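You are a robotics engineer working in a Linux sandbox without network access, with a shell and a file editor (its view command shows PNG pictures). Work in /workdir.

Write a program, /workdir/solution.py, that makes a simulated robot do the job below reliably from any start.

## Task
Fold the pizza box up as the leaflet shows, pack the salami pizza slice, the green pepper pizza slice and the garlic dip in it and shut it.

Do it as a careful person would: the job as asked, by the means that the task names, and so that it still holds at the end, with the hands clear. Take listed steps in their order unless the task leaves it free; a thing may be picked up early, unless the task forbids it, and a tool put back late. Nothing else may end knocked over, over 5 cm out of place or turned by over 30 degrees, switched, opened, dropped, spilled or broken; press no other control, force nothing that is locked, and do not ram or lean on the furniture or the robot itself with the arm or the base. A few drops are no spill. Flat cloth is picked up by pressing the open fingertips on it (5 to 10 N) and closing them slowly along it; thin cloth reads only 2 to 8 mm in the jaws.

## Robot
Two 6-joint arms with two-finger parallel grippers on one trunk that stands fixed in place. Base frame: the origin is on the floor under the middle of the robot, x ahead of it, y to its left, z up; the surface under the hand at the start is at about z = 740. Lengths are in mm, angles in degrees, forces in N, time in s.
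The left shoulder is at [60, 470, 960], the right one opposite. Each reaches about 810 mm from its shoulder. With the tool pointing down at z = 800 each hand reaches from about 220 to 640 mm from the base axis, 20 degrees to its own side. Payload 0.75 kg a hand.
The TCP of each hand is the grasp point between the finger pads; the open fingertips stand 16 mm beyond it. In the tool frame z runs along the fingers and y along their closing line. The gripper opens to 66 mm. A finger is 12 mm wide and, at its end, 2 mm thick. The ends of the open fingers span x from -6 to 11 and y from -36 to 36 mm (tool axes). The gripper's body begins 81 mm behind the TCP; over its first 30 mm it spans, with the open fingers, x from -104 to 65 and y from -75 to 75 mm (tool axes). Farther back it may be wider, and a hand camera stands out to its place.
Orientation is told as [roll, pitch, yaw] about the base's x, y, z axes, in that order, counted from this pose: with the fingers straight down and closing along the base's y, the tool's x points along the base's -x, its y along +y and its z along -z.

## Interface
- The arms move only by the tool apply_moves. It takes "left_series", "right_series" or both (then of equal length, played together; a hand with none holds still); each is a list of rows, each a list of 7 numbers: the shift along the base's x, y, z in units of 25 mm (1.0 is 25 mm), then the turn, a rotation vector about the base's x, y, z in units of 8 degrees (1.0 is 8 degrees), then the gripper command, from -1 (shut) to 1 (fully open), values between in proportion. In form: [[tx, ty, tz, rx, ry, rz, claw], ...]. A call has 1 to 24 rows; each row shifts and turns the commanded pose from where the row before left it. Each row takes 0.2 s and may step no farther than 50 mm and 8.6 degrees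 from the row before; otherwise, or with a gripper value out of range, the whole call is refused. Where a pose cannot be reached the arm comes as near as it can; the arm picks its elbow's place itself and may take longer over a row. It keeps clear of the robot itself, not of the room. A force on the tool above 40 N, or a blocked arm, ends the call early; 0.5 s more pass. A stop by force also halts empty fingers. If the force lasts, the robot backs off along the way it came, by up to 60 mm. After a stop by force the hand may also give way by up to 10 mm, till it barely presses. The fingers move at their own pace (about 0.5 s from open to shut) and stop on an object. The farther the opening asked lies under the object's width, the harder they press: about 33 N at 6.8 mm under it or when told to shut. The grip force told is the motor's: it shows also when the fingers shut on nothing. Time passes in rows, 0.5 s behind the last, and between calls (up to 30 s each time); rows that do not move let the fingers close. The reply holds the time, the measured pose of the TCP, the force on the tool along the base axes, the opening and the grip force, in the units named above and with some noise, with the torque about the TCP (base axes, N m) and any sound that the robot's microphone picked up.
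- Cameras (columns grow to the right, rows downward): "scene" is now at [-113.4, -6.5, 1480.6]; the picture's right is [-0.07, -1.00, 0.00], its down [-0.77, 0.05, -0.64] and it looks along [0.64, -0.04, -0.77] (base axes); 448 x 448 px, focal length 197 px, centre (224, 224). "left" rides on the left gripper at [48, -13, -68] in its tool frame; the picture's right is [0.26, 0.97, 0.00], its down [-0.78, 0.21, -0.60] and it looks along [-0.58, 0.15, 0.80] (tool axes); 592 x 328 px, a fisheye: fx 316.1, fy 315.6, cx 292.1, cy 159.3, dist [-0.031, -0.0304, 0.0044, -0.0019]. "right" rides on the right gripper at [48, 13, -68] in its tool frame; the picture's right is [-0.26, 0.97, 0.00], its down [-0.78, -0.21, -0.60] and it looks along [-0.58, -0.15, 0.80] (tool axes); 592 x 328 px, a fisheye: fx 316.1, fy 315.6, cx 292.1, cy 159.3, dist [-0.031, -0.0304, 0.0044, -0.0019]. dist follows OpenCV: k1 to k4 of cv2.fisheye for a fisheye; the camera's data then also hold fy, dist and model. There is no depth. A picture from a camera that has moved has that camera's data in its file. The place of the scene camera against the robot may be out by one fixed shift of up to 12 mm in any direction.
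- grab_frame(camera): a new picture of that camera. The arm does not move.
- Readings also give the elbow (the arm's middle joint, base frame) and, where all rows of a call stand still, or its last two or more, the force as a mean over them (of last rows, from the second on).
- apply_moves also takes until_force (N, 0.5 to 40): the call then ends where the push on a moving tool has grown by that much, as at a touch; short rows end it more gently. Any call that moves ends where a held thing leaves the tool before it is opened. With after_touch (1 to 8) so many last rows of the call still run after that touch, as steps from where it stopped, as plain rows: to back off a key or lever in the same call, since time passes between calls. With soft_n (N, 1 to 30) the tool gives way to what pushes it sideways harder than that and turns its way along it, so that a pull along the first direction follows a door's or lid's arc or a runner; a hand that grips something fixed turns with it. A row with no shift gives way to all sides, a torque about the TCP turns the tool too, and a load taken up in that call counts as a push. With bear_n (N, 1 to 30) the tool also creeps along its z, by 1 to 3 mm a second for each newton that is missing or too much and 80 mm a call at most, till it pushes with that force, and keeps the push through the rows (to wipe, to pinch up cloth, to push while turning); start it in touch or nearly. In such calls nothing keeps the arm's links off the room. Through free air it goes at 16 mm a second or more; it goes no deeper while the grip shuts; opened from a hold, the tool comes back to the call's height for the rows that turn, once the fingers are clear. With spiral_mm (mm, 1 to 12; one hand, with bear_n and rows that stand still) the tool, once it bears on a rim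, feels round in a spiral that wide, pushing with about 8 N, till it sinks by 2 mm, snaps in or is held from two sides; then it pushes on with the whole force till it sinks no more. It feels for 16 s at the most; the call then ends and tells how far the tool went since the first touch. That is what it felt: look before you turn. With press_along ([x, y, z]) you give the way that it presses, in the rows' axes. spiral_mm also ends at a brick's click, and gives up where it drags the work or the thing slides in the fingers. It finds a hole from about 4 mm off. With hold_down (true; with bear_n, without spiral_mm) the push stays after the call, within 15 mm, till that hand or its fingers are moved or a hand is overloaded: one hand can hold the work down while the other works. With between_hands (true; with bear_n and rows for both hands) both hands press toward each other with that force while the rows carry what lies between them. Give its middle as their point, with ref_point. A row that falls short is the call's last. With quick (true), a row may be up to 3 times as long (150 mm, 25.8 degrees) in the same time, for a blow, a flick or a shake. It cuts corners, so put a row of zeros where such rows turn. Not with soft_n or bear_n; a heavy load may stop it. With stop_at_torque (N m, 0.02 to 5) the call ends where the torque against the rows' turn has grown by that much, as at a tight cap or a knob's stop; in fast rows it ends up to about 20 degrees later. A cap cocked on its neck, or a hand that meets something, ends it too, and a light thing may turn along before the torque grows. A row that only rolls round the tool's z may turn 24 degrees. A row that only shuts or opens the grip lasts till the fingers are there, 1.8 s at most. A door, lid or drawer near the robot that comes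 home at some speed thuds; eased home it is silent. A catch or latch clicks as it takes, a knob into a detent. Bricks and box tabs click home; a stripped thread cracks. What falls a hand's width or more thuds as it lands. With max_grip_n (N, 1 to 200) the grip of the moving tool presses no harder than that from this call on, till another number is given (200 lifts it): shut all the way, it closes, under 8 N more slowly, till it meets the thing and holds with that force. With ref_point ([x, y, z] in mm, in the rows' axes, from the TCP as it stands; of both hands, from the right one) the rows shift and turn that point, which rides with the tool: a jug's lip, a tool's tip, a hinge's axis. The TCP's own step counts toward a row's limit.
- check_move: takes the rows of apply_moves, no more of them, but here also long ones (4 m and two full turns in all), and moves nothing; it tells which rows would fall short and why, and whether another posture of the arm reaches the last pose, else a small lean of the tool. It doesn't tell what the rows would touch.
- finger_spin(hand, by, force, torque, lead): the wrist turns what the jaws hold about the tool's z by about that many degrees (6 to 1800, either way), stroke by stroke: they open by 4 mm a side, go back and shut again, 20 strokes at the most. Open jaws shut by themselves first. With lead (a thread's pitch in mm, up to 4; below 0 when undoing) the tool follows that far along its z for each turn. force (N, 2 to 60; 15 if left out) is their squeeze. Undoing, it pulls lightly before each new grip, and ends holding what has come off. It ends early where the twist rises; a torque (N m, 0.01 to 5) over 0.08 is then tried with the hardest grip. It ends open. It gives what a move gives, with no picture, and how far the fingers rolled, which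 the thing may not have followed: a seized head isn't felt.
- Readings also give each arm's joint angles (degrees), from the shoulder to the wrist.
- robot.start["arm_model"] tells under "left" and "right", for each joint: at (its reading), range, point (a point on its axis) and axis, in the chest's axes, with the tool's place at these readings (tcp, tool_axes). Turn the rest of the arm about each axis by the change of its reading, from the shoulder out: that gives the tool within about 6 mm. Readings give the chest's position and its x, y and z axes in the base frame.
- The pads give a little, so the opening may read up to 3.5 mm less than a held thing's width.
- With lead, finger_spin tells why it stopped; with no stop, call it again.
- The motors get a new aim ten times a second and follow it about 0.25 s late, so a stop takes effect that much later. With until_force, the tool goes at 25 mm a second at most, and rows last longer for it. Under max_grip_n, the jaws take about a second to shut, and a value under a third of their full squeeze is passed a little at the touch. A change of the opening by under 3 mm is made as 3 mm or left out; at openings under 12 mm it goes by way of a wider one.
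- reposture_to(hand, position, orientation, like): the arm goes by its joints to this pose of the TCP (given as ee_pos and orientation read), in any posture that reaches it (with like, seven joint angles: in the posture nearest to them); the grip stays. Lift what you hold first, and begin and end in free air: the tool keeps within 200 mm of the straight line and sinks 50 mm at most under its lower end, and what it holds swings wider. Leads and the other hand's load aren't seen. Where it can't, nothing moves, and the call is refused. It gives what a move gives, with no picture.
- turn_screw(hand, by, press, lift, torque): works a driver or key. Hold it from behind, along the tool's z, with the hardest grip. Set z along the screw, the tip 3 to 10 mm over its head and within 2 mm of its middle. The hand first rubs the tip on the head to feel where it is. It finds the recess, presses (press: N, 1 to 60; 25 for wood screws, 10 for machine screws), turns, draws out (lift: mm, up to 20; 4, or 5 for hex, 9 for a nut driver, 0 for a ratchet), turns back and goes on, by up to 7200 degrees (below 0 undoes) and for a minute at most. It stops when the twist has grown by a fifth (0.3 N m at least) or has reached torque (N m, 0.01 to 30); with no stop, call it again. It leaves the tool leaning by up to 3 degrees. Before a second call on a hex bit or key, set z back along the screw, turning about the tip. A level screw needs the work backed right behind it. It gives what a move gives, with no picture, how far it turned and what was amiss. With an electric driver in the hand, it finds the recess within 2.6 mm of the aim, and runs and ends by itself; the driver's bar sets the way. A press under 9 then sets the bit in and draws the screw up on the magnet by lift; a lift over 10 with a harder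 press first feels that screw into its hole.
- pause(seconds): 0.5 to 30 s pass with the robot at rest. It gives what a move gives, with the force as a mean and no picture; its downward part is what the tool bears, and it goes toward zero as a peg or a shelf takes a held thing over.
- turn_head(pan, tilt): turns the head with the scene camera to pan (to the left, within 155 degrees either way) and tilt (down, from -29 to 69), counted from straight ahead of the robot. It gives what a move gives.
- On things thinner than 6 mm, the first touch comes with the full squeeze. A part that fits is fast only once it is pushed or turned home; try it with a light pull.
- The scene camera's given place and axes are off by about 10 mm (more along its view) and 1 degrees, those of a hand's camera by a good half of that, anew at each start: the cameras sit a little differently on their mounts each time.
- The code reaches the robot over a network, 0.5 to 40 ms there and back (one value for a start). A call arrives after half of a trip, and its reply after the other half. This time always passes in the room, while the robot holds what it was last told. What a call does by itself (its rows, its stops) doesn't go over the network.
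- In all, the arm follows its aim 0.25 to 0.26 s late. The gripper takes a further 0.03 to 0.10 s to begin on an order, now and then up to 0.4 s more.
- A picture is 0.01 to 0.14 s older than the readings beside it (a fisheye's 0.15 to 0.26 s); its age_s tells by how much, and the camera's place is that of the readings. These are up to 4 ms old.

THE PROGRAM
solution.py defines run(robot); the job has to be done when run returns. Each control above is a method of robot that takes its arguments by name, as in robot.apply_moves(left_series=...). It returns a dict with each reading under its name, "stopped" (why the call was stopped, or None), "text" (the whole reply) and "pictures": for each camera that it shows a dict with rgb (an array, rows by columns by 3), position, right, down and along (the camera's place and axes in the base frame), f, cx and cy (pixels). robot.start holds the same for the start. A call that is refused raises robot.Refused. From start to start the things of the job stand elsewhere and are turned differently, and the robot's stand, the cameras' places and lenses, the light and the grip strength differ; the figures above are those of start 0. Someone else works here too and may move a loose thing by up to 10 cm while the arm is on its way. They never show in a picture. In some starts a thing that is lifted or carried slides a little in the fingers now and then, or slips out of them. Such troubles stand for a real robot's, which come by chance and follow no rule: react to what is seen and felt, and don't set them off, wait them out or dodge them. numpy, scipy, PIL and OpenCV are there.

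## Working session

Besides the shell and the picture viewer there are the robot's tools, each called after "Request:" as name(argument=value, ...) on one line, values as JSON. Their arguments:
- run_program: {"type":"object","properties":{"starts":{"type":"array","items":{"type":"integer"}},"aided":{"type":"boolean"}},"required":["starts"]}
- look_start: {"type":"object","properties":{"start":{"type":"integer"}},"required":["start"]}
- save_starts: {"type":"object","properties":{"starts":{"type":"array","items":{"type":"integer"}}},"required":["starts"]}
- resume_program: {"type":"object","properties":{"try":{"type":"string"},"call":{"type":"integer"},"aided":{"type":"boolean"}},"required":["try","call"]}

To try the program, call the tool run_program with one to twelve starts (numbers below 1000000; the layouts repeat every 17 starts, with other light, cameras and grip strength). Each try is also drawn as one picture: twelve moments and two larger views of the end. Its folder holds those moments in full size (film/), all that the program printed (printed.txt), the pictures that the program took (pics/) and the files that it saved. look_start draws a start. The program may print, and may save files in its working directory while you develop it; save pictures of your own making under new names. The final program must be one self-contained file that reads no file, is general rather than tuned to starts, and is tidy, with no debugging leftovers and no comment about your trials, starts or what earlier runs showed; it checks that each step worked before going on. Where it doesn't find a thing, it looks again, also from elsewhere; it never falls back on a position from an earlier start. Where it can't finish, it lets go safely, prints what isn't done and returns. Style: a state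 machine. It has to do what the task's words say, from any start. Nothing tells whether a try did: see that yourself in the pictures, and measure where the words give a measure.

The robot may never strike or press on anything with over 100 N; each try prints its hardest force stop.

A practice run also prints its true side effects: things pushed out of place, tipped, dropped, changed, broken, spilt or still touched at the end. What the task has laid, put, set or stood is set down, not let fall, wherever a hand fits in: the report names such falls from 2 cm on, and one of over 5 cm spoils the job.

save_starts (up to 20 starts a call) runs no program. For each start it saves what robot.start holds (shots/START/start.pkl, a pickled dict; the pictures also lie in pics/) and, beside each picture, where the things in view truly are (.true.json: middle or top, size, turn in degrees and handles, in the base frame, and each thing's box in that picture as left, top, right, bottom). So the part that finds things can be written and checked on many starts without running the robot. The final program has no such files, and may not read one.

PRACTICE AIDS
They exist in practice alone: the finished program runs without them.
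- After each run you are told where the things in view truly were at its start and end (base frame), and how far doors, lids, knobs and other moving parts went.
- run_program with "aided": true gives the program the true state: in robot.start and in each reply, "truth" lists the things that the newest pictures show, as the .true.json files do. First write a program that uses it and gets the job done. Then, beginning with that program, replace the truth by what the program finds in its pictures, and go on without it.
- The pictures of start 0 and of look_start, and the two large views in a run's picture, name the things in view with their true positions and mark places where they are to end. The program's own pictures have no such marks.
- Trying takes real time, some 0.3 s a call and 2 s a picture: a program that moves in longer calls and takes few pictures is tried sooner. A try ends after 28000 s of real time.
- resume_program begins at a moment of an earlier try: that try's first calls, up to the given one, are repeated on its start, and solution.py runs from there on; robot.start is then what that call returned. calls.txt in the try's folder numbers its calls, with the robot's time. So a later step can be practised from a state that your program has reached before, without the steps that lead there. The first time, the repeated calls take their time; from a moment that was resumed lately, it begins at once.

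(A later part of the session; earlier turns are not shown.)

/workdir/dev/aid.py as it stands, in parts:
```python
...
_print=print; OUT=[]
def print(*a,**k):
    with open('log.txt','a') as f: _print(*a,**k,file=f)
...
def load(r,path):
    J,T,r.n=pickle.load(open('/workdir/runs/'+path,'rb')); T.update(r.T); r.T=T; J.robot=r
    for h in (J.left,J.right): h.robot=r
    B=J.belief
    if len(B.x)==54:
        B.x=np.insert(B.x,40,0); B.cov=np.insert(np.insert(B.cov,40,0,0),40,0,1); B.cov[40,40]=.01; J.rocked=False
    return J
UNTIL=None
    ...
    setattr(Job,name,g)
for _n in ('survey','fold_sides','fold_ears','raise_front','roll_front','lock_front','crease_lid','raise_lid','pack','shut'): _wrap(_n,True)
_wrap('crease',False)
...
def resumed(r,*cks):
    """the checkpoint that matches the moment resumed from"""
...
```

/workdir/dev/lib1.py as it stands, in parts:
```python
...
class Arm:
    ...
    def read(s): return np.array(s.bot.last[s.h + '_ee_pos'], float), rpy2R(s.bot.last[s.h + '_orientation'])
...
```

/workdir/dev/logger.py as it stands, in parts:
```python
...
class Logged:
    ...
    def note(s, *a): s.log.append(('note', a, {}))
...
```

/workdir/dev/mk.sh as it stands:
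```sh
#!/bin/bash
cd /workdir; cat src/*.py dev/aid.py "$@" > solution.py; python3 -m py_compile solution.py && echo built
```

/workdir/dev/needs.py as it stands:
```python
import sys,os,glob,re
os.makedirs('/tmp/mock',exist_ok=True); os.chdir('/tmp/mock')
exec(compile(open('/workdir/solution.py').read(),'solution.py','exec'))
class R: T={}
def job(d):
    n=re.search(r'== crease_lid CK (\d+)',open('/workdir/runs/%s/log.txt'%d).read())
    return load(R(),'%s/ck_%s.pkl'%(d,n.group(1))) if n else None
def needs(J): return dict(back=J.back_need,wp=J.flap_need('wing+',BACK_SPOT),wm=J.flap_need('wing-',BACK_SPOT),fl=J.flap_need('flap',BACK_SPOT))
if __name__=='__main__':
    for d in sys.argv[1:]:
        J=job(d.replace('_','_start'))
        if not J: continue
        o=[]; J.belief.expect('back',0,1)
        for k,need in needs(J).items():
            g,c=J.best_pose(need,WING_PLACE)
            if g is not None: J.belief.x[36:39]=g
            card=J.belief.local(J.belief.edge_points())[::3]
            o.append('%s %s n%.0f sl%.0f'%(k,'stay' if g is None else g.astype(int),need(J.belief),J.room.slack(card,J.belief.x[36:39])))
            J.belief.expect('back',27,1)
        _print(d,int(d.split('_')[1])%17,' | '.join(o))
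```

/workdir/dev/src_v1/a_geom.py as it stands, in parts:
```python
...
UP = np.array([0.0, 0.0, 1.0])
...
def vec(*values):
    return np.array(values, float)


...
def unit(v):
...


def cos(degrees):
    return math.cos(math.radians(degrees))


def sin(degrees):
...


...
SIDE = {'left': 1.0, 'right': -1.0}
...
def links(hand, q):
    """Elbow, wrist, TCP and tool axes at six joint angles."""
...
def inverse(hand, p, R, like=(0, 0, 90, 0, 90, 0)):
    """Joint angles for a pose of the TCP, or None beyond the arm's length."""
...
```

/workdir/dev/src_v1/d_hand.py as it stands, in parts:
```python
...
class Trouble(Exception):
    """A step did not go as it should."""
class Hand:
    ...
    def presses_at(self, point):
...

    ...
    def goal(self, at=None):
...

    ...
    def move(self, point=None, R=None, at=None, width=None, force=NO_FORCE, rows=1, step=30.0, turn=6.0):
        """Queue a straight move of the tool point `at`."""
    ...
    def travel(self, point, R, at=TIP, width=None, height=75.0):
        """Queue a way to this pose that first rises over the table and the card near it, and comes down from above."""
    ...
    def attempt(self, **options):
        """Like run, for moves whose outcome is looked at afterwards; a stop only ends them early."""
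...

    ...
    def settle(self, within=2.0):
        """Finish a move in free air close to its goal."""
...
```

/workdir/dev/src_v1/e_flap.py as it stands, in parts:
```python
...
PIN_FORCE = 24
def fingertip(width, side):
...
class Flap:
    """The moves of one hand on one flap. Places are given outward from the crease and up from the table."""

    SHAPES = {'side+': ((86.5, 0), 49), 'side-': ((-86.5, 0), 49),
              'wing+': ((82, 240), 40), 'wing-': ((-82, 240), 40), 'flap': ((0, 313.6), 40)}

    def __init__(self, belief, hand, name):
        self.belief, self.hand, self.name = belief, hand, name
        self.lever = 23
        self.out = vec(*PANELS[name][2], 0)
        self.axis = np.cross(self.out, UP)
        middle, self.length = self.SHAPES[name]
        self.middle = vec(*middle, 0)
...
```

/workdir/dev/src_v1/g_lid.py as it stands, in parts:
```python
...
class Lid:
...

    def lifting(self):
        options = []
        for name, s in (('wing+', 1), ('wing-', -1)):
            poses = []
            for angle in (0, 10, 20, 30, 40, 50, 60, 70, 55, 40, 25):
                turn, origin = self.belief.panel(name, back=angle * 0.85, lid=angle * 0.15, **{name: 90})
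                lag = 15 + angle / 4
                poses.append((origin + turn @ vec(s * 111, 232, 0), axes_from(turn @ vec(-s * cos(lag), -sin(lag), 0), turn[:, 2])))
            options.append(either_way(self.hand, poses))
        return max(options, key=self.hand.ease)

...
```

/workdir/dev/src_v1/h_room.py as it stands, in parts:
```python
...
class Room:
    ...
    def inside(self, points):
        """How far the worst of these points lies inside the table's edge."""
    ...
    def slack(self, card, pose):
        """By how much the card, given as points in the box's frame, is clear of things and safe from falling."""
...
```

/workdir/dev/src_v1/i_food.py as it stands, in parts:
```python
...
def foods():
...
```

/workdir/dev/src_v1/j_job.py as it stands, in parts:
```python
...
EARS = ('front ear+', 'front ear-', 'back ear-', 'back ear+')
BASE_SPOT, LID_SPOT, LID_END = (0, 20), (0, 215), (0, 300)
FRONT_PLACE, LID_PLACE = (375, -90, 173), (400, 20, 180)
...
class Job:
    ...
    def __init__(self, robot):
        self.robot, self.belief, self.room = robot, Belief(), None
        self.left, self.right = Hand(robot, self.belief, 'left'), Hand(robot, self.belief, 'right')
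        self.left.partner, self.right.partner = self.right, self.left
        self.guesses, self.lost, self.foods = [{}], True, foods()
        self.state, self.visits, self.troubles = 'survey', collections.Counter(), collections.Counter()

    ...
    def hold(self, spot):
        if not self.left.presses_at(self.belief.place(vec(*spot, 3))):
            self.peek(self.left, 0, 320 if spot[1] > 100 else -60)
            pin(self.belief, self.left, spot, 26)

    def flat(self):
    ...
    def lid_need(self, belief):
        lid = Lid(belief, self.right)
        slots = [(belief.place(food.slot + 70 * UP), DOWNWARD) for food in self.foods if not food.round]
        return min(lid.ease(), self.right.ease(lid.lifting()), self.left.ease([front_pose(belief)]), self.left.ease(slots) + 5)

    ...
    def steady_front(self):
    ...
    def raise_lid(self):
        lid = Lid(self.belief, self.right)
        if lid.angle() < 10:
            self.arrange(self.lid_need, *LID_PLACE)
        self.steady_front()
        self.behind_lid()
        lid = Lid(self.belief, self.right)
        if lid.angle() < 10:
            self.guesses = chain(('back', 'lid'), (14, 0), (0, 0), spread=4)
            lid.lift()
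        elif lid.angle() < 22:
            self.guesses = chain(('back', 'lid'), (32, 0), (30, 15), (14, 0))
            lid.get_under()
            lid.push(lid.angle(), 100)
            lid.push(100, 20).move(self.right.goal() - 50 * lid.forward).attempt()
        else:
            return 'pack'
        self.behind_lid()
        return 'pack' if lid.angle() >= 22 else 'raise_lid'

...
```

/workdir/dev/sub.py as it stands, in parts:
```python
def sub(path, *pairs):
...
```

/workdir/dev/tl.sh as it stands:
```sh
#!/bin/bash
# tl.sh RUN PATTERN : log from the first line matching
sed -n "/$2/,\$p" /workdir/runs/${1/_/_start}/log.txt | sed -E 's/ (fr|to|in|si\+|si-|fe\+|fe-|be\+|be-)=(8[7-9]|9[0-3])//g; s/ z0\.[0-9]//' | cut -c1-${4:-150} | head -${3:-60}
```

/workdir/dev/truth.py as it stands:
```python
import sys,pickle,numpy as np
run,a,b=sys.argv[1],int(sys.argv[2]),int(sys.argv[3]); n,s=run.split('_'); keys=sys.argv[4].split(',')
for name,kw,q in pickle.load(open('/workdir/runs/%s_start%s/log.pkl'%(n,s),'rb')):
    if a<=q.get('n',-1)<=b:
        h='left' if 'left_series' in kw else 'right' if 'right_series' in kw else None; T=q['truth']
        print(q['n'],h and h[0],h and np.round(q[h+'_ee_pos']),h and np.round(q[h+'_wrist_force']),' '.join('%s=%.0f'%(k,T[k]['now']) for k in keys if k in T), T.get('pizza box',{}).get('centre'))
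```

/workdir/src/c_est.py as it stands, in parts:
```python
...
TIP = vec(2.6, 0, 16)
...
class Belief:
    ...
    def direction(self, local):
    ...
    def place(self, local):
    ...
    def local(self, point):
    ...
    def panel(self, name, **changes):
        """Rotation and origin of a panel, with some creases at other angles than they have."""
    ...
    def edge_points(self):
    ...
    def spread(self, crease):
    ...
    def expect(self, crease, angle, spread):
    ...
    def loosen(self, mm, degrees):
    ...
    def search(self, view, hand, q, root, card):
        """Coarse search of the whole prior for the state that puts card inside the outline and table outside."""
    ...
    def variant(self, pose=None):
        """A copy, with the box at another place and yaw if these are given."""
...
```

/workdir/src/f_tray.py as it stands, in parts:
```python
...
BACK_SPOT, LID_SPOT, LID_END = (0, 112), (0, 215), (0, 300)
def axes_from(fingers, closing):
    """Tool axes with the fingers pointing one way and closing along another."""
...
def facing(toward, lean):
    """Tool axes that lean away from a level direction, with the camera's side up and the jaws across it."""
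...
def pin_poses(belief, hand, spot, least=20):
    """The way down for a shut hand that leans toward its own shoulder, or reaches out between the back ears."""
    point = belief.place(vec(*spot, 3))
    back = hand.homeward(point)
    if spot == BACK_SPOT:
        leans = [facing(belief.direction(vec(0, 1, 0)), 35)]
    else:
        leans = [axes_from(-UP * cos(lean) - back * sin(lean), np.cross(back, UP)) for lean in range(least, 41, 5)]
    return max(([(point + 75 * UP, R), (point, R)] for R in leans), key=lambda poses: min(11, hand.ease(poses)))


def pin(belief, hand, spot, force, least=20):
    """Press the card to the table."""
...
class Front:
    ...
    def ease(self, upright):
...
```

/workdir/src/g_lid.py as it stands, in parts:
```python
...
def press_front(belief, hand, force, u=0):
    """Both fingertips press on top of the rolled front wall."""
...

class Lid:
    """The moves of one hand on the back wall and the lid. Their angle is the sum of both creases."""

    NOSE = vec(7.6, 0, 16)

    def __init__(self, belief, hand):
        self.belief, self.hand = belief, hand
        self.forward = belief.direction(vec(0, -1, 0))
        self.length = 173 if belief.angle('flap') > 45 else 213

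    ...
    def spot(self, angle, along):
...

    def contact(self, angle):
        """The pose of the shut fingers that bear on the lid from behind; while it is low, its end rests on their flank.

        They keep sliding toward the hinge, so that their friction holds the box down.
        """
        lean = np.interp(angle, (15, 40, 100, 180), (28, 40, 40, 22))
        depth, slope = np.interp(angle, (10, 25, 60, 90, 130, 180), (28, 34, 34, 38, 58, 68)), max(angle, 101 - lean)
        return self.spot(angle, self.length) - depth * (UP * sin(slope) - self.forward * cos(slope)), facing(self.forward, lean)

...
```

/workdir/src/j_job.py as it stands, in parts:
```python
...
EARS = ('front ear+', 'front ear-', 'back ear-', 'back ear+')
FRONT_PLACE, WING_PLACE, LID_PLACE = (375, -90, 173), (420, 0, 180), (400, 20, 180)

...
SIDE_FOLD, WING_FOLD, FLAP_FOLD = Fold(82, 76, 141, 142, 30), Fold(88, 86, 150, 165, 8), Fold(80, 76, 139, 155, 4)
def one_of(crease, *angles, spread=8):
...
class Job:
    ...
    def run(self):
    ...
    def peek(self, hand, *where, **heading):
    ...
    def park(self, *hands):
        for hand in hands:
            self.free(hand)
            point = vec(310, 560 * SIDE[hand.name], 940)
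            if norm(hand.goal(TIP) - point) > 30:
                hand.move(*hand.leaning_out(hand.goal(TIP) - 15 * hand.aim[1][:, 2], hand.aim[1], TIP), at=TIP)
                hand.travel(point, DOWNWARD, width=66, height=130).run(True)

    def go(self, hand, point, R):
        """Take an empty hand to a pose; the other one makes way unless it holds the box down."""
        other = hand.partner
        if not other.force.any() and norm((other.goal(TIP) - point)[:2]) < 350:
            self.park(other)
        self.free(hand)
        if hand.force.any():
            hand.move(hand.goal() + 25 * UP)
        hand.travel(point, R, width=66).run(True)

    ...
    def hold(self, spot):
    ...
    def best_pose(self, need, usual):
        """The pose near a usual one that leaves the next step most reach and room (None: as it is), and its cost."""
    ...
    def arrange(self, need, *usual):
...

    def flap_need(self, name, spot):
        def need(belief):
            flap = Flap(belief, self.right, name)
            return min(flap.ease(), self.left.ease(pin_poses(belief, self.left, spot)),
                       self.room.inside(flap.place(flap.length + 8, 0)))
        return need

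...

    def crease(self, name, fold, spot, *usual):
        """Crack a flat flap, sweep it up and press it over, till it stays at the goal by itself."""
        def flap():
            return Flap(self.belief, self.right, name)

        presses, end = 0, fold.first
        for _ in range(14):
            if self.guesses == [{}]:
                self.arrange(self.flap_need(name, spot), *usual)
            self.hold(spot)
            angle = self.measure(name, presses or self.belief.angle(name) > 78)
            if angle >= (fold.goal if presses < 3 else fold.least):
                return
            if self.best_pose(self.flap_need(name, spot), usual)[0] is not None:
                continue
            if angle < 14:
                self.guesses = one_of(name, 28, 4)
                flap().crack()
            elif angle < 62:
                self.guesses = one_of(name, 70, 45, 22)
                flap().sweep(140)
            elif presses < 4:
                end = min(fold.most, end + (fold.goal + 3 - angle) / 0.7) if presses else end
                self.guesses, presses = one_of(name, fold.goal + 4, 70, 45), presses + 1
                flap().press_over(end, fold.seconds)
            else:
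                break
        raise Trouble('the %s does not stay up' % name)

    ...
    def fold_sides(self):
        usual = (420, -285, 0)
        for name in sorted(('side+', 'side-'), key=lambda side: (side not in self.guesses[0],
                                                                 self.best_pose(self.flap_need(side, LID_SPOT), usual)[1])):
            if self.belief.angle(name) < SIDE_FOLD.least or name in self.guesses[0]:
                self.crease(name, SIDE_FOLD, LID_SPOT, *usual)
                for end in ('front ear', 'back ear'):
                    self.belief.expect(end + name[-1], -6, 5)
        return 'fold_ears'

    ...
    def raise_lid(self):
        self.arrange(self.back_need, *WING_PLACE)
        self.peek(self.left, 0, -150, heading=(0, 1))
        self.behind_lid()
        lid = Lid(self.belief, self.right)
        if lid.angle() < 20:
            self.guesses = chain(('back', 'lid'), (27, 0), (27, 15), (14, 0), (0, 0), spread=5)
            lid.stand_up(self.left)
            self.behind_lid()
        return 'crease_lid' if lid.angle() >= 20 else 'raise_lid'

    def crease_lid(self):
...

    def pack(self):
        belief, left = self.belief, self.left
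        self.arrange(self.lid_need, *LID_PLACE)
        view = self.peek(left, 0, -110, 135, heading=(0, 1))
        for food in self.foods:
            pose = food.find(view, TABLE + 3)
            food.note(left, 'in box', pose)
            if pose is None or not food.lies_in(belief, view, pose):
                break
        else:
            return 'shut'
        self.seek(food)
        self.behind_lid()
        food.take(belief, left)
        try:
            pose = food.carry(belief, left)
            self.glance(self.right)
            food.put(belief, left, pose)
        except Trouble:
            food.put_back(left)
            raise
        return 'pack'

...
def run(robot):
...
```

View /tmp/grip.png

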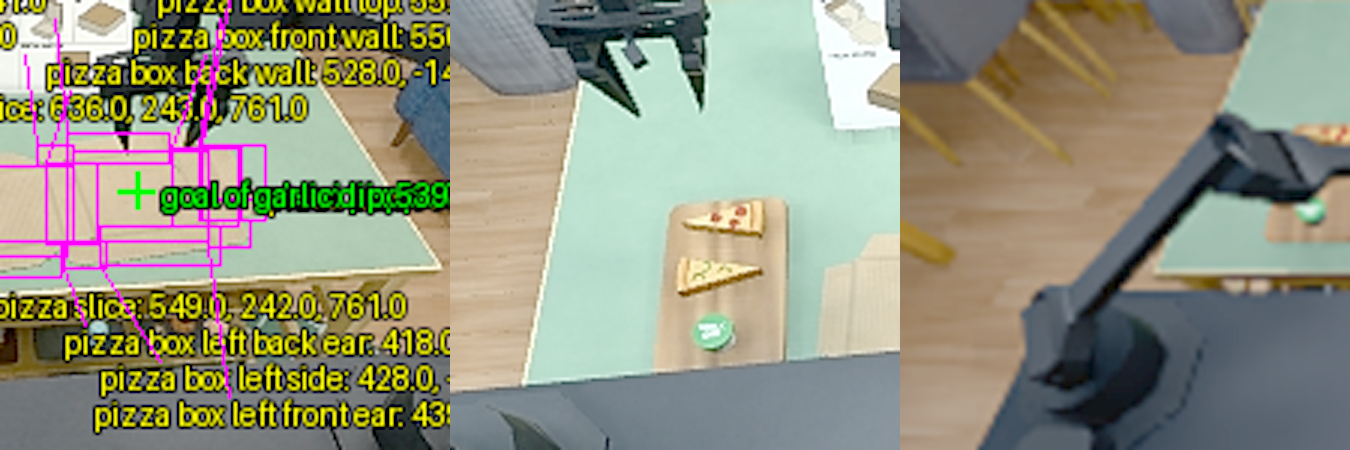

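```bash
cd /workdir && cat > /tmp/q.py <<'E'
exec(open('/workdir/dev/needs.py').read().split("if __name__")[0])
for d in ('074_start68','074_start69','074_start79'):
  J=job(d)
  for name,u in (('wing+',82),('wing-',-82)):
   for mv in (240,255,270):
    Flap.SHAPES[name]=((u,mv),40); out=[]
    card=J.belief.local(J.belief.edge_points())[::3]
    for pose in itertools.product(range(375,451,15),range(-40,41,20),range(172,213,8)):
        sl=J.room.slack(card,vec(*pose))-10
        if sl<0: continue
        B=J.belief.variant(vec(*pose)); f=Flap(B,J.right,name); P=pin_poses(B,J.left,BACK_SPOT)
        v=(f.ease(),J.left.ease(P),J.room.inside(f.place(48,0)),sl); out.append((round(min(v)),pose,[round(x) for x in v]))
    _print(d[-2:],name,mv,sorted(out,reverse=True)[:3])
E
python3 /tmp/q.py
```

```text
68 wing+ 240 [(2, (420, 0, 196), [3, 2, 6, 19]), (-1, (405, -20, 204), [-1, -1, 29, 10]), (-2, (435, 0, 196), [-1, -2, 21, 19])]
68 wing+ 255 [(2, (420, 0, 196), [4, 2, 10, 19]), (-1, (450, 20, 188), [5, 0, -1, 8]), (-1, (405, -20, 204), [0, -1, 35, 10])]
68 wing+ 270 [(2, (420, 0, 196), [5, 2, 14, 19]), (0, (450, 20, 188), [6, 0, 3, 8]), (-1, (405, -20, 204), [0, -1, 41, 10])]
68 wing- 240 [(8, (405, 20, 180), [11, 8, 180, 10]), (8, (405, 20, 172), [15, 8, 145, 10]), (6, (420, 20, 188), [6, 6, 227, 8])]
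68 wing- 255 [(8, (405, 20, 180), [10, 8, 180, 10]), (8, (405, 20, 172), [14, 8, 143, 10]), (6, (420, 20, 180), [10, 6, 195, 19])]
68 wing- 270 [(8, (405, 20, 180), [8, 8, 180, 10]), (8, (405, 20, 172), [12, 8, 141, 10]), (6, (420, 20, 180), [8, 6, 195, 19])]
69 wing+ 240 [(2, (420, 0, 196), [3, 2, 6, 13]), (-1, (405, -20, 204), [0, -1, 29, 5]), (-2, (435, 0, 196), [-1, -2, 21, 13])]
69 wing+ 255 [(2, (420, 0, 196), [4, 2, 10, 13]), (-1, (405, -20, 204), [0, -1, 35, 5]), (-2, (450, 20, 188), [5, 0, -2, 2])]
69 wing+ 270 [(2, (420, 0, 196), [5, 2, 14, 13]), (0, (450, 20, 188), [6, 0, 2, 2]), (-1, (405, -20, 204), [0, -1, 41, 5])]
69 wing- 240 [(6, (420, 20, 180), [11, 6, 195, 13]), (5, (420, 20, 172), [16, 5, 160, 13]), (5, (405, 20, 180), [11, 8, 180, 5])]
69 wing- 255 [(6, (420, 20, 180), [10, 6, 195, 13]), (5, (420, 20, 172), [14, 5, 158, 13]), (5, (405, 20, 180), [10, 8, 180, 5])]
69 wing- 270 [(6, (420, 20, 180), [8, 6, 195, 13]), (5, (420, 20, 172), [12, 5, 156, 13]), (5, (405, 20, 180), [8, 8, 180, 5])]
79 wing+ 240 [(2, (420, 0, 196), [3, 2, 7, 21]), (0, (420, 20, 196), [0, 6, 7, 21]), (-1, (405, -20, 204), [0, -1, 30, 6])]
79 wing+ 255 [(2, (420, 0, 196), [4, 2, 12, 21]), (1, (450, 40, 188), [2, 5, 1, 44]), (1, (420, 20, 196), [1, 6, 12, 21])]
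79 wing+ 270 [(3, (450, 40, 188), [3, 5, 5, 44]), (2, (420, 20, 196), [2, 6, 16, 21]), (2, (420, 0, 196), [5, 2, 16, 21])]
79 wing- 240 [(9, (420, 40, 180), [13, 9, 196, 21]), (9, (420, 40, 172), [18, 9, 162, 21]), (7, (435, 40, 180), [10, 7, 211, 36])]
79 wing- 255 [(9, (420, 40, 180), [11, 9, 196, 21]), (9, (420, 40, 172), [16, 9, 160, 21]), (7, (435, 40, 180), [11, 7, 211, 36])]
79 wing- 270 [(9, (420, 40, 180), [10, 9, 196, 21]), (9, (420, 40, 172), [14, 9, 157, 21]), (7, (435, 40, 180), [10, 7, 211, 36])]
```

```bash
cd /workdir && cat > /tmp/q.py <<'E'
exec(open('/workdir/dev/needs.py').read().split("if __name__")[0])
st=pickle.load(open('/workdir/shots/0/start.pkl','rb'))
m=st['arm_model']['left']; _print([j['range'] for j in (m['joints'] if 'joints' in m else m.values()) if isinstance(j,dict) and 'range' in j])
J=job('074_start68')
B=J.belief.variant(vec(420,0,196))
for lean in (25,30,35,38,41):
    p,Rr=B.place(vec(0,112,3)),facing(B.direction(vec(0,1,0)),lean); q=inverse('left',p-Rr@TIP,Rr); _print(lean,q,links('left',q)[0])
mx=0
for d in glob.glob('/workdir/runs/074_*/log.pkl'):
    L=pickle.load(open(d,'rb')); _print(d[-10:-8],[max(q[h+'_joint angles'][1] for _,_,q in L if h+'_joint angles' in q) for h in SIDE],end=' ')
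E
python3 /tmp/q.py
```

```text
[]Traceback (most recent call last):
  File "/tmp/q.py", line 7, in <module>
    p,Rr=B.place(vec(0,112,3)),facing(B.direction(vec(0,1,0)),lean); q=inverse('left',p-Rr@TIP,Rr); _print(lean,q,links('left',q)[0])
                                                                                                                  ~~~~~^^^^^^^^^^
  File "solution.py", line 137, in links
TypeError: 'NoneType' object is not subscriptable
```

```bash
cd /workdir && sed -i "s/,links('left',q)\[0\])/,q is not None and links('left',q)[0])/; s/^m=st.*/_print(re.findall(r\"'range': (\\\\[[^]]*\\\\])\",str(st['arm_model']['left'])))/" /tmp/q.py && python3 /tmp/q.py
```

```text
['[[-175.0, 175.0]']
25 None False
30 [ 52.6  70.7  33.5  14.1  48.4 151.8] [ 244.   229.3 1002.6]
35 [ 52.   66.3  44.6  20.4  37.9 145.3] [ 243.8  234.4 1025.5]
38 [ 51.7  64.7  49.4  25.6  32.7 140.1] [ 244.  237. 1034.]
41 [ 51.4  63.5  53.4  32.3  28.2 133.4] [ 244.3  239.3 1040.1]
71 [66.1, 53.8] 68 [66.1, 61.3] 76 [64.9, 54.5] 85 [65.3, 62.6] 78 [65.9, 59.5] 79 [66.3, 61.1] 74 [66.2, 52.2] 73 [64.2, 55.3] 69 [66.0, 62.0] 96 [65.3, 62.3] 
```

```bash
cd /workdir && python3 - <<'E'
import pickle
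st=pickle.load(open('shots/0/start.pkl','rb')); print(str(st['arm_model']['left'])[:1500])
E
grep -l "check_move" dev/*.py | head; grep -h "SHORT" runs/*/log.txt | cut -c1-200 | sort | uniq -c | sort -rn | head -5
```

```text
{'at': [-41.69, 1.85, 0.01, 86.82, -0.13, 92.88, -41.61], 'range': [[-175.0, 175.0], [-104.0, 70.0], [0.0, 0.0], [2.0, 178.0], [-175.0, 175.0], [-105.0, 126.0], [-175.0, 175.0]], 'point': [[60.0, 470.0, -48.1], [60.0, 470.0, 0.0], [60.0, 470.0, 0.0], [111.7, 516.0, 297.9], [261.0, 649.0, 302.5], [335.6, 715.5, 304.9], [333.4, 713.8, 200.2]], 'axis': [[0.0, 0.0, -1.0], [-0.6651, 0.7467, 0.0], [0.0, 0.0, 0.0], [-0.6651, 0.7467, 0.0], [-0.7465, -0.6649, -0.0231], [-0.6652, 0.7467, 0.0023], [0.0218, 0.0163, 0.9996]], 'slides': [False, False, False, False, False, False, False], 'tcp': [331.4, 712.3, 105.2], 'tool_axes': [[-0.9998, -0.0021, 0.0211], [-0.0025, 0.9999, -0.0163], [-0.021, -0.0163, -0.9996]]}
dev/e46.py
      1 #635 SHORT out of reach, approached as far as the arm can: row 1 (row 1: the arm is stretched; short by 0.0 mm and 3.0 degrees) rig
      1 #446 SHORT out of reach, approached as far as the arm can: row 1 (row 1: the arm can't take that pose from this posture; short by 0
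      1 #425 SHORT out of reach, approached as far as the arm can: row 1 (row 1: the arm can't take that pose from this posture; short by 0
      1 #400 SHORT clock: 790.5 left_ee_pos: [486.7, 54.7, 890.3] left_orientation: [0.2, -11.1, -40.5] left_wrist_force: [3.4, -3.3, -0.3] left_moment: [-0.06, -0.01, 0.09] left_opening: 65.6 left_finger_for
      1 #395 SHORT clock: 755.3 left_ee_pos: [487.4, 60.3, 902.2] left_orientation: [1.2, -11.0, -47.3] left_wrist_force: [-1.6, 5.3, 0.4] left_moment: [-0.24, 0.29, 0.17] left_opening: 66.0 left_finger_force
```

```bash
cd /workdir && python3 - <<'E'
exec(open('/workdir/dev/sub.py').read())
sub('src/f_tray.py',"facing(belief.direction(vec(0, 1, 0)), 35)]","facing(belief.direction(vec(0, 1, 0)), 38)]")
sub('src/e_flap.py',"'wing+': ((82, 240), 40), 'wing-': ((-82, 240), 40)","'wing+': ((82, 262), 40), 'wing-': ((-82, 255), 40)")
sub('src/j_job.py',"(420, 0, 180)","(400, 20, 180)")
E
cat > dev/e77.py <<'E'

def main(r):
    global UNTIL
    J=resumed(r,'074/74/296','074/68/356','074/69/344','074/71/269'); J.state='raise_lid'; UNTIL='pack'; J.run()
E
dev/mk.sh dev/e77.py; python3 dev/needs.py 074_68 074_69 074_71 074_74 074_79 070_47 070_49 070_53
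```

```text
built
074_68 0 back stay n22 sl54 | wp [415   0 196] n4 sl29 | wm [415  20 180] n7 sl29 | fl stay n7 sl29
074_69 1 back [415  20 180] n15 sl23 | wp [415   0 196] n4 sl23 | wm [415  20 180] n7 sl23 | fl stay n7 sl23
074_71 3 back [400  20 180] n13 sl93 | wp stay n9 sl91 | wm stay n9 sl91 | fl stay n9 sl91
074_74 6 back [400  20 180] n13 sl72 | wp stay n9 sl72 | wm stay n9 sl72 | fl stay n9 sl72
074_79 11 back stay n21 sl46 | wp [415   0 196] n4 sl26 | wm [415  40 180] n10 sl26 | fl stay n10 sl26
070_47 13 back [400   0 180] n13 sl34 | wp stay n6 sl34 | wm stay n6 sl34 | fl stay n6 sl34
070_49 15 back [400  20 180] n13 sl26 | wp stay n9 sl26 | wm stay n9 sl26 | fl stay n9 sl26
070_53 2 back [400  20 180] n13 sl75 | wp stay n9 sl79 | wm stay n9 sl79 | fl stay n9 sl79
```

Request:
resume_program(try="074_start74", call=296, aided=true)

```text
start 74: the program ran to its end; ended at 899 s after 154 calls; force stops 0; side effects: none; picture: runs/077_start74/film.png
truly, at the start (base frame, mm): pizza box middle [393.0, -161.0, 741.0], turned 0.0 degrees; salami pizza slice middle [542.0, 291.0, 761.0], turned -90.0 degrees; pizza box inside top [393.0, -160.0, 743.0], turned 0.0 degrees; green pepper pizza slice middle [455.0, 289.0, 761.0], turned 90.0 degrees; garlic dip middle [360.0, 290.0, 764.0], turned -90.0 degrees; pizza box back wall middle [394.0, -45.0, 741.0], turned to -0.0 degrees (shut 90.0, open 0.0); pizza box left back ear middle [283.0, -45.0, 741.0], turned to 0.0 degrees (shut 90.0, open 0.0); pizza box lid middle [395.0, 66.0, 741.0], turned to 0.0 degrees (shut 90.0, open 0.0); pizza box left side middle [282.0, -161.0, 741.0], turned to 0.0 degrees (shut 90.0, open 0.0); pizza box left lid wing middle [294.0, 70.0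, 741.0], turned to 0.0 degrees (shut 90.0, open 0.0); pizza box right back ear middle [505.0, -46.0, 741.0], turned to 0.0 degrees (shut 90.0, open 0.0); pizza box right lid wing middle [496.0, 69.0, 741.0], turned to 0.0 degrees (shut 90.0, open 0.0); pizza box right side middle [505.0, -162.0, 741.0], turned to 0.0 degrees (shut 90.0, open 0.0); pizza box lid flap middle [395.0, 172.0, 741.0], turned to 0.0 degrees (shut 90.0, open 0.0); pizza serving board middle [450.0, 290.0, 746.0], turned -90.0 degrees; pizza box front wall middle [393.0, -278.0, 741.0], turned to -0.0 degrees (shut 90.0, open 0.0)
truly, at the end (base frame, mm): pizza box middle [408.0, 16.0, 741.0], turned -178.0 degrees; salami pizza slice middle [542.0, 291.0, 761.0], turned -90.0 degrees; pizza box inside top [408.0, 14.0, 743.0], turned -178.0 degrees; green pepper pizza slice middle [455.0, 289.0, 761.0], turned 90.0 degrees; garlic dip middle [360.0, 290.0, 764.0], turned -90.0 degrees; pizza box lid flap middle [422.0, -314.0, 775.0], turned to 0.8 degrees (shut 90.0, open 0.0); pizza serving board middle [450.0, 290.0, 746.0], turned -90.0 degrees; pizza box right lid wing middle [319.0, -215.0, 767.0], turned to 31.2 degrees (shut 90.0, open 0.0); pizza box lid middle [417.0, -210.0, 757.0], turned to 8.8 degrees (shut 90.0, open 0.0); pizza box left lid wing middle [519.0, -209.0, 757.0], turned to 0.2 degrees (shut 90.0, open 0.0)
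truly, parts that move: pizza box back wall turns from 90 (shut) to 0 (open) degrees: -0 at the start, -2.6 to 1.1 on the way, 0.9 at the end; pizza box left back ear turns from 90 (shut) to 0 (open) degrees: 0 at the start, -7.5 to 155.7 on the way, 92.1 at the end; pizza box lid turns from 90 (shut) to 0 (open) degrees: 0 at the start, -1 to 91 on the way, 8.8 at the end; pizza box left side turns from 90 (shut) to 0 (open) degrees: 0 at the start, 0 to 139.6 on the way, 89.3 at the end; pizza box left lid wing turns from 90 (shut) to 0 (open) degrees: 0 at the start, 0 to 0.2 on the way, 0.2 at the end; pizza box right back ear turns from 90 (shut) to 0 (open) degrees: 0 at the start, -18.1 to 158.6 on the way, 94 at the end; pizza box right lid wing turns from 90 (shut) to 0 (open) degrees: 0 at the start, 0 to 65.8 on the way, 31.2 at the end; pizza box right side turns from 90 (shut) to 0 (open) degrees: 0 at the start, 0 to 144 on the way, 90 at the end
```

```bash
cd /workdir && sed -i 's/=(8\[7-9\]|9\[0-3\])\/\/g/=(8[7-9]|9[0-4])(~[0-9]+\\([0-9-]+\\))?\/\/g/' dev/tl.sh && dev/tl.sh 077_74 RESUME 60 160
```

```text
RESUME 074_start74/ck_296.pkl 0.4
== raise_lid CK 296 t=576 372,-84,741 y173 t0 to=79 in=100
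 #299 look r n94 1.00 s1.9 at 368,-83,173 off -3,4,-0.1
 #307 look r n93 1.00 s0.9 at 401,16,180 off -3,1,-0.5
 #311 look l n94 0.99 s1.9 at 403,13,180 off -1,-2,-0.3
 #314 look r n168 1.00 s0.9 at 403,12,180 off -1,-3,-0.4 ba=2~1(-0) li=-2~2(0)
  #321 tipped p85,-43,45 F-4,6,-4 w2/20 406,19,765 y180 t15 to=79 in=100 ba=-2
  #323 flat p84,-37,30 F2,-5,16 w2/21 406,21,742 y-179 t0 to=79 in=100 li=11
  #324 stood p3,62,219 F5,6,-0 w0/18 406,21,742 y-179 t0 to=79 in=100 li=91 fl=2
 #330 look r n157 0.99 s4.8 at 404,15,181 off -0,-4,-0.3 ba=4~1(1) li=20~1(24)
== crease_lid CK 330 t=638 404,19,741 y-179 t0 to=79 in=100 li=24
== crease wing+ CK 330 t=638 404,19,741 y-179 t0 to=79 in=100 li=24
 #333 look l n86 1.00 s0.9 at 405,15,181 off 1,-4,-0.4
 #339 look r n52 0.85 s3.4 at 405,15,180 off 0,-2,-1.3
  #342 wing+ edge i-28,7 o37,-1 F3,9 w66/1 a0
  #343 wing+ pinch i-26,1 o40,-2 F19,10 w66/1 a6
  #344 wing+ t-0 i-22,-0 o40,-0 F17,14 w62/16 a9
  #345 wing+ top i-13,2 o20,32 F20,16 w45/6 a66
 #349 look r n21 0.55 s0.6 at 403,7,182 off -1,-11,-0.1 li=24~1(4) wi+=24~3(31)
crease_lid: the box does not look as it should
 #360 look r n82 0.85 s1.8 at 403,17,181 off -2,-1,-0.5 ba=23~6(1) li=24~1(5) wi+=28~8(31)
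== crease_lid CK 360 t=695 405,18,741 y-178 t0 to=79 in=100 li=5 wi+=31
== crease wing+ CK 360 t=695 405,18,741 y-178 t0 to=79 in=100 li=5 wi+=31
 #364 look l n52 0.73 s0.6 at 404,16,182 off -1,-2,-0.4 ba=22~5(1) li=24~1(5) wi+=28~8(31)
 #371 look r n27 0.54 s0.6 at 405,8,182 off 0,-10,0.0 li=24~1(6) wi+=25~3(31)
crease_lid: the box does not look as it should
 #382 look r n87 0.87 s1.6 at 403,17,182 off -2,-1,-0.4 ba=23~3(1) li=24~1(6) wi+=28~8(31)
== crease_lid CK 382 t=746 405,18,741 y-178 t0 to=79 in=100 li=6 wi+=31
== crease wing+ CK 382 t=746 405,18,741 y-178 t0 to=79 in=100 li=6 wi+=31
 #386 look l n52 0.74 s0.5 at 404,16,182 off -1,-2,-0.3 ba=22~3(1) li=24~1(6) wi+=28~8(31)
 #392 look r n19 0.43 s1.6 at 406,-31,182 off 1,-48,0.2 li=24~1(6) wi+=25~5(31)
crease_lid: the box does not look as it should
 #403 look r n84 0.85 s3.6 at 404,15,181 off -2,-2,-0.7 ba=22~3(1) li=24~1(7) wi+=28~8(31)
== crease_lid CK 403 t=796 406,17,741 y-178 t0 to=79 in=100 li=7 wi+=31
== crease wing+ CK 403 t=796 406,17,741 y-178 t0 to=79 in=100 li=7 wi+=31
 #407 look l n51 0.74 s0.5 at 405,14,182 off -1,-3,-0.4 ba=22~3(1) li=24~1(7) wi+=28~8(31)
 #416 look r n27 0.55 s0.9 at 407,9,182 off 1,-8,0.0 li=24~1(8) wi+=23~3(31)
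crease_lid: the box does not look as it should
 #427 look r n80 0.82 s4.0 at 406,14,181 off -1,-3,-0.8 ba=22~3(1) li=24~1(8) wi+=28~8(31)
 #430 look r n82 0.85 s0.4 at 406,14,181 off -1,-3,-0.7 ba=21~3(1) li=24~1(8) wi+=28~8(31)
== crease_lid CK 430 t=852 407,17,741 y-178 t0 to=79 in=100 li=8 wi+=31
== crease wing+ CK 430 t=852 407,17,741 y-178 t0 to=79 in=100 li=8 wi+=31
 #434 look l n52 0.71 s0.6 at 407,13,181 off -0,-4,-0.7 ba=21~3(1) li=24~1(8) wi+=28~8(31)
 #442 look r n19 0.37 s1.5 at 410,-28,183 off 3,-44,0.7 li=24~1(8) wi+=7~6(31)
crease_lid: the box does not look as it should
Not done: the step "crease_lid" did not work, and what follows it is left.
END t=899 real=374 408,16,741 y-178 t0 li=9 wi+=31
```

```bash
cd /workdir && python3 - <<'E'
import pickle,glob,re
for d in sorted(glob.glob('runs/07[04]_*')):
    try: t=open(d+'/log.txt').read(); L=pickle.load(open(d+'/log.pkl','rb'))
    except Exception as e: continue
    a=re.search(r'== raise_lid CK (\d+)',t); b=re.search(r'== pack CK (\d+)',t)
    if not(a and b): continue
    a,b=int(a.group(1)),int(b.group(1))
    v=[(q['truth']['lid']['now'],q['truth'].get('back',{}).get('now')) for _,_,q in L if a<=q.get('n',-1)<=b and 'lid' in q['truth']]
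    print(d[-2:],max(v,key=lambda x:x[0]),v[-1][0],end=' | ')
E
python3 dev/truth.py 077_74 319 327 back,lid,flap
```

```text
41 (6.1, None) -0.5 | 43 (7.2, None) -0.5 | 46 (4.2, 58.5) -0.5 | 47 (8.5, 20.5) -0.4 | 48 (6.3, 21.8) -0.5 | 49 (5.6, None) -0.4 | 50 (6.1, None) -0.5 | 52 (6.3, None) -0.5 | 53 (9.0, 19.0) -0.5 | 55 (5.7, None) -0.4 | 68 (6.7, None) -0.5 | 69 (5.1, None) -0.5 | 71 (7.5, None) -0.4 | 73 (4.1, 58.2) -0.4 | 74 (5.7, None) -0.5 | 76 (5.8, None) -0.5 | 78 (7.3, None) -0.4 | 79 (5.0, None) -0.5 | 85 (8.9, None) -0.5 | 96 (8.7, None) -0.5 | 319 l [325.  57. 789.] [-5.  4.  2.] back=-0 lid=0 flap=0 [404.0, 15.0, 742.0]
320 l [326.  55. 789.] [-2.  3.  1.] back=0 lid=-0 flap=0 [406.0, 15.0, 742.0]
321 l [330.  65. 806.] [ 4. -6. -4.] back=-2 lid=-1 flap=0 [406.0, 19.0, 765.0]
322 r [ 402. -331.  820.] [-5. -2.  2.] lid=-1 flap=0 [406.0, 21.0, 765.0]
323 l [326.  60. 788.] [-2.  5. 16.] lid=11 flap=1 [406.0, 21.0, 742.0]
324 r [401. -64. 969.] [-5. -6. -0.] lid=91 flap=2 [406.0, 21.0, 742.0]
325 r [ 404. -383.  816.] [ 3.  1. -1.] back=1 lid=23 flap=1 [406.0, 23.0, 742.0]
326 l [325.  68. 837.] [ 4. -7. -2.] back=1 lid=24 flap=1 [404.0, 19.0, 741.0]
327 r [ 400. -327.  914.] [ 1. -0. -3.] back=1 lid=24 flap=1 [404.0, 19.0, 741.0]
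```

```bash
cd /workdir && cp dev/src_v1/{e_flap,f_tray,g_lid,j_job}.py src/ && python3 - <<'E'
exec(open('/workdir/dev/sub.py').read())
p='/workdir/src/g_lid.py'; s=open(p).read()
a=s.index("    def lifting(self):"); b=s.index("    def contact(self, angle):")
s=s[:a]+s[b:]
s=s.replace('''class Lid:
''','''class Tray:
    """The moves that fold the back wall: the tray is stood on it, so that the table keeps backing the lid."""

    HELD = 75

    def __init__(self, belief, hand):
        self.belief, self.hand = belief, hand
        self.upper = max((1, -1), key=lambda way: hand.ease([self.pose(angle, way=way) for angle in (0, 45, 90)]))

    def pose(self, angle, v=-93, z=14, way=None):
        """A point that turns with the tray, by default on its front wall, and the tool's axes there."""
        turn, origin = self.belief.panel('base', base=angle)
        lean = np.interp(angle, (0, 60), (32, 42))
        R = axes_from(vec(0, sin(lean), -cos(lean)), vec(0, way or self.upper, 0))
        return origin + turn @ vec(0, v, z), self.belief.direction(R)

    def pinning_pose(self):
        return self.belief.place(vec(0, 130, 3)), facing(self.belief.direction(vec(0, -1, 0)), 30)

    def ease(self):
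        return min(self.hand.ease([self.pose(angle) for angle in (0, 45, 90)] + [self.pose(65, -85, 60)]),
                   self.hand.partner.ease([self.pinning_pose()]))

    def bear(self, angle, force, rows=1):
        """The upper fingertip pushes the front wall toward the back crease; the lower one guards the base's underside."""
        width, (point, R) = np.interp(angle, (15, 45), (0, 32)), self.pose(angle)
        return self.hand.move(point, R, at=fingertip(width + 2, self.upper), width=width, rows=rows,
                              force=force * unit(self.belief.place(vec(0, 91.5, 0)) - point))

    def stand_up(self):
        """While the other hand pins the back wall, turn the tray up till its ears meet that wall, and hold it."""
        hand, helper, (point, R) = self.hand, self.hand.partner, self.pinning_pose()
        hand.travel(*self.pose(0, -103), at=fingertip(2, self.upper), width=0).settle(3)
        helper.travel(point + 8 * UP, R, width=0).settle(3)
        helper.move(point - UP, force=-3 * UP, rows=2).move(point, force=-PIN_FORCE * UP, rows=2).run()
        self.bear(0, 3, 2)
        for angle in np.r_[0, 2, np.arange(5, 91, 5)]:
            self.bear(angle, 10, 2 if angle < 20 else 1)
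        hand.run(max_grip_n=200)
        hand.note('stood')
        self.bear(self.HELD, 10, 4)
        self.bear(self.HELD, PIN_FORCE, 2).run()
        hand.note('held')
        helper.move(rows=2).move(point - 100 * R[:, 2]).move(self.belief.place(vec(0, 260, 110))).run(True)

    def set_down(self):
        """Let the tray spring back, then reach over its front wall and rock the box onto its base."""
        hand = self.hand
        for angle in np.linspace(self.HELD, 35, 9):
            self.bear(angle, 0)
        hand.move(*self.pose(35, -110)).attempt()
        hand.note('sprung')
        hand.move(*self.pose(50, -110, 30), at=TIP, width=0).move(*self.pose(65, -110, 60)).move(*self.pose(65, -85, 60))
        for angle in np.linspace(60, 0, 13):
            hand.move(*self.pose(angle, -82, 52), rows=2)
        hand.attempt()
        hand.note('down')
        hand.move(hand.goal() + 40 * UP).attempt()


class Lid:
''')
open(p,'w').write(s)

sub('src/j_job.py',
"BASE_SPOT, LID_SPOT, LID_END = (0, 20), (0, 215), (0, 300)","LID_SPOT, LID_END = (0, 215), (0, 300)",
"self.guesses, self.lost, self.foods = [{}], True, foods()","self.guesses, self.lost, self.standing, self.foods = [{}], True, False, foods()",
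"""        for hand in hands:
            point = vec(310""","""        for hand in hands:
            self.free(hand)
            point = vec(310""",
"""            self.park(other)
        if hand.force.any():""","""            self.park(other)
        self.free(hand)
        if hand.force.any():""",
'''            self.peek(self.left, 0, 320 if spot[1] > 100 else -60)
            pin(self.belief, self.left, spot, 26)
''','''            self.peek(self.left, 0, 320)
            pin(self.belief, self.left, spot, 26)

    def hold_tray(self):
        belief = self.belief
        if not (self.standing and self.left.presses_at(Tray(belief, self.left).pose(Tray.HELD)[0])):
            self.peek(self.left, 0, -150, heading=(0, 1))
            self.behind_lid()
            self.standing = True
            Tray(belief, self.left).stand_up()
            belief.expect('base', Tray.HELD, 3)
            belief.expect('back', 0, 0.3)

    def free(self, hand):
        """Before the hand that holds the tray up leaves, it sets it down; the other one makes room for the lid."""
        if self.standing and hand is self.left:
            self.park(self.right)
            self.standing = False
            self.belief.expect('base', 0, 0.1)
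            self.belief.expect('back', 45, 10)
            self.belief.loosen(6, 2)
            Tray(self.belief, hand).set_down()
''',
'''    def flap_need(self, name, spot):
        def need(belief):
            flap = Flap(belief, self.right, name)
            return min(flap.ease(), self.left.ease(pin_poses(belief, self.left, spot)),
                       self.room.inside(flap.place(flap.length + 8, 0)))
''','''    def flap_need(self, name):
        def need(belief):
            flap, left = Flap(belief, self.right, name), self.left
            holding = left.ease(pin_poses(belief, left, LID_SPOT)) if 'side' in name else Tray(belief, left).ease()
            return min(flap.ease(), holding, self.room.inside(flap.place(flap.length + 8, 0)))
''',
"self.right.ease(lid.lifting()), ","",
"def crease(self, name, fold, spot, *usual):","def crease(self, name, fold, *usual):",
'''self.arrange(self.flap_need(name, spot), *usual)
            self.hold(spot)
''','''self.arrange(self.flap_need(name), *usual)
            if 'side' in name:
                self.hold(LID_SPOT)
            else:
                self.hold_tray()
''',
"self.best_pose(self.flap_need(name, spot), usual)","self.best_pose(self.flap_need(name), usual)",
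"self.flap_need(side, LID_SPOT)","self.flap_need(side)",
"self.crease(name, SIDE_FOLD, LID_SPOT, *usual)","self.crease(name, SIDE_FOLD, *usual)",
"""            self.steady_front()
        self.behind_lid()
        lid = Lid(belief, right)""","""            self.peek(self.left, 0, -150, heading=(0, 1))
            press_front(belief, self.left, 22)
        self.behind_lid()
        lid = Lid(belief, right)""")
p='/workdir/src/j_job.py'; s=open(p).read()
a=s.index("        return 'crease_lid'\n"); b=s.index("    def pack(self):")
s=s[:a]+'''        return 'fold_back'

    def behind_lid(self):
        if self.guesses == [{}]:
            self.guesses = [{crease: (self.belief.angle(crease), max(4, self.belief.spread(crease))) for crease in ('back', 'lid')}]
        self.peek(self.right, 0, 340, 170 + self.belief.angle('back'), heading=(0, -1))

    def fold_back(self):
        self.arrange(self.flap_need('wing+'), *LID_PLACE)
        self.hold_tray()
        self.guesses = one_of('base', Tray.HELD, 30, 0)
        self.peek(self.right, 0, 260, 150, heading=(0, -1))
        if self.belief.angle('base') < 60:
            raise Trouble('the tray has not stayed on its back wall')
        return 'fold_flaps'

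    def fold_flaps(self):
        for name, fold in (('wing+', WING_FOLD), ('wing-', WING_FOLD), ('flap', FLAP_FOLD)):
            if self.belief.angle(name) < fold.least or name in self.guesses[0]:
                self.crease(name, fold, *LID_PLACE)
        self.free(self.left)
        self.behind_lid()
        return 'pack'

'''+s[b:]
open(p,'w').write(s)
sub('dev/aid.py',"'crease_lid','raise_lid'","'fold_back','fold_flaps'","J.rocked=False","J.standing=False")
sub('dev/e77.py',"raise_lid","fold_back")
sub('dev/needs.py',"back=J.back_need,","","'wing+',BACK_SPOT","'wing+'","'wing-',BACK_SPOT","'wing-'","'flap',BACK_SPOT)","'flap'),lid=J.lid_need","WING_PLACE","LID_PLACE","            J.belief.expect('back',27,1)\n","")
E
dev/mk.sh dev/e77.py; python3 dev/needs.py 074_68 074_69 074_71 074_74 074_79 070_47 070_49 070_53
```

```text
built
074_68 0 wp [460   0 188] n3 sl38 | wm [415  20 180] n11 sl29 | fl stay n19 sl29 | lid stay n17 sl29
074_69 1 wp [460   0 188] n3 sl32 | wm [415  20 180] n11 sl23 | fl stay n19 sl23 | lid stay n17 sl23
074_71 3 wp [400  20 180] n17 sl93 | wm stay n11 sl93 | fl stay n19 sl93 | lid stay n19 sl93
074_74 6 wp [400  20 180] n17 sl72 | wm stay n11 sl72 | fl stay n19 sl72 | lid stay n19 sl72
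074_79 11 wp [460   0 188] n3 sl71 | wm [415  20 180] n11 sl26 | fl stay n19 sl26 | lid stay n17 sl26
070_47 13 wp [400   0 180] n15 sl34 | wm stay n9 sl34 | fl stay n19 sl34 | lid stay n15 sl34
070_49 15 wp [400  20 180] n13 sl26 | wm stay n11 sl26 | fl stay n19 sl26 | lid stay n19 sl26
070_53 2 wp [400  20 180] n17 sl75 | wm stay n11 sl75 | fl stay n19 sl75 | lid stay n19 sl75
```

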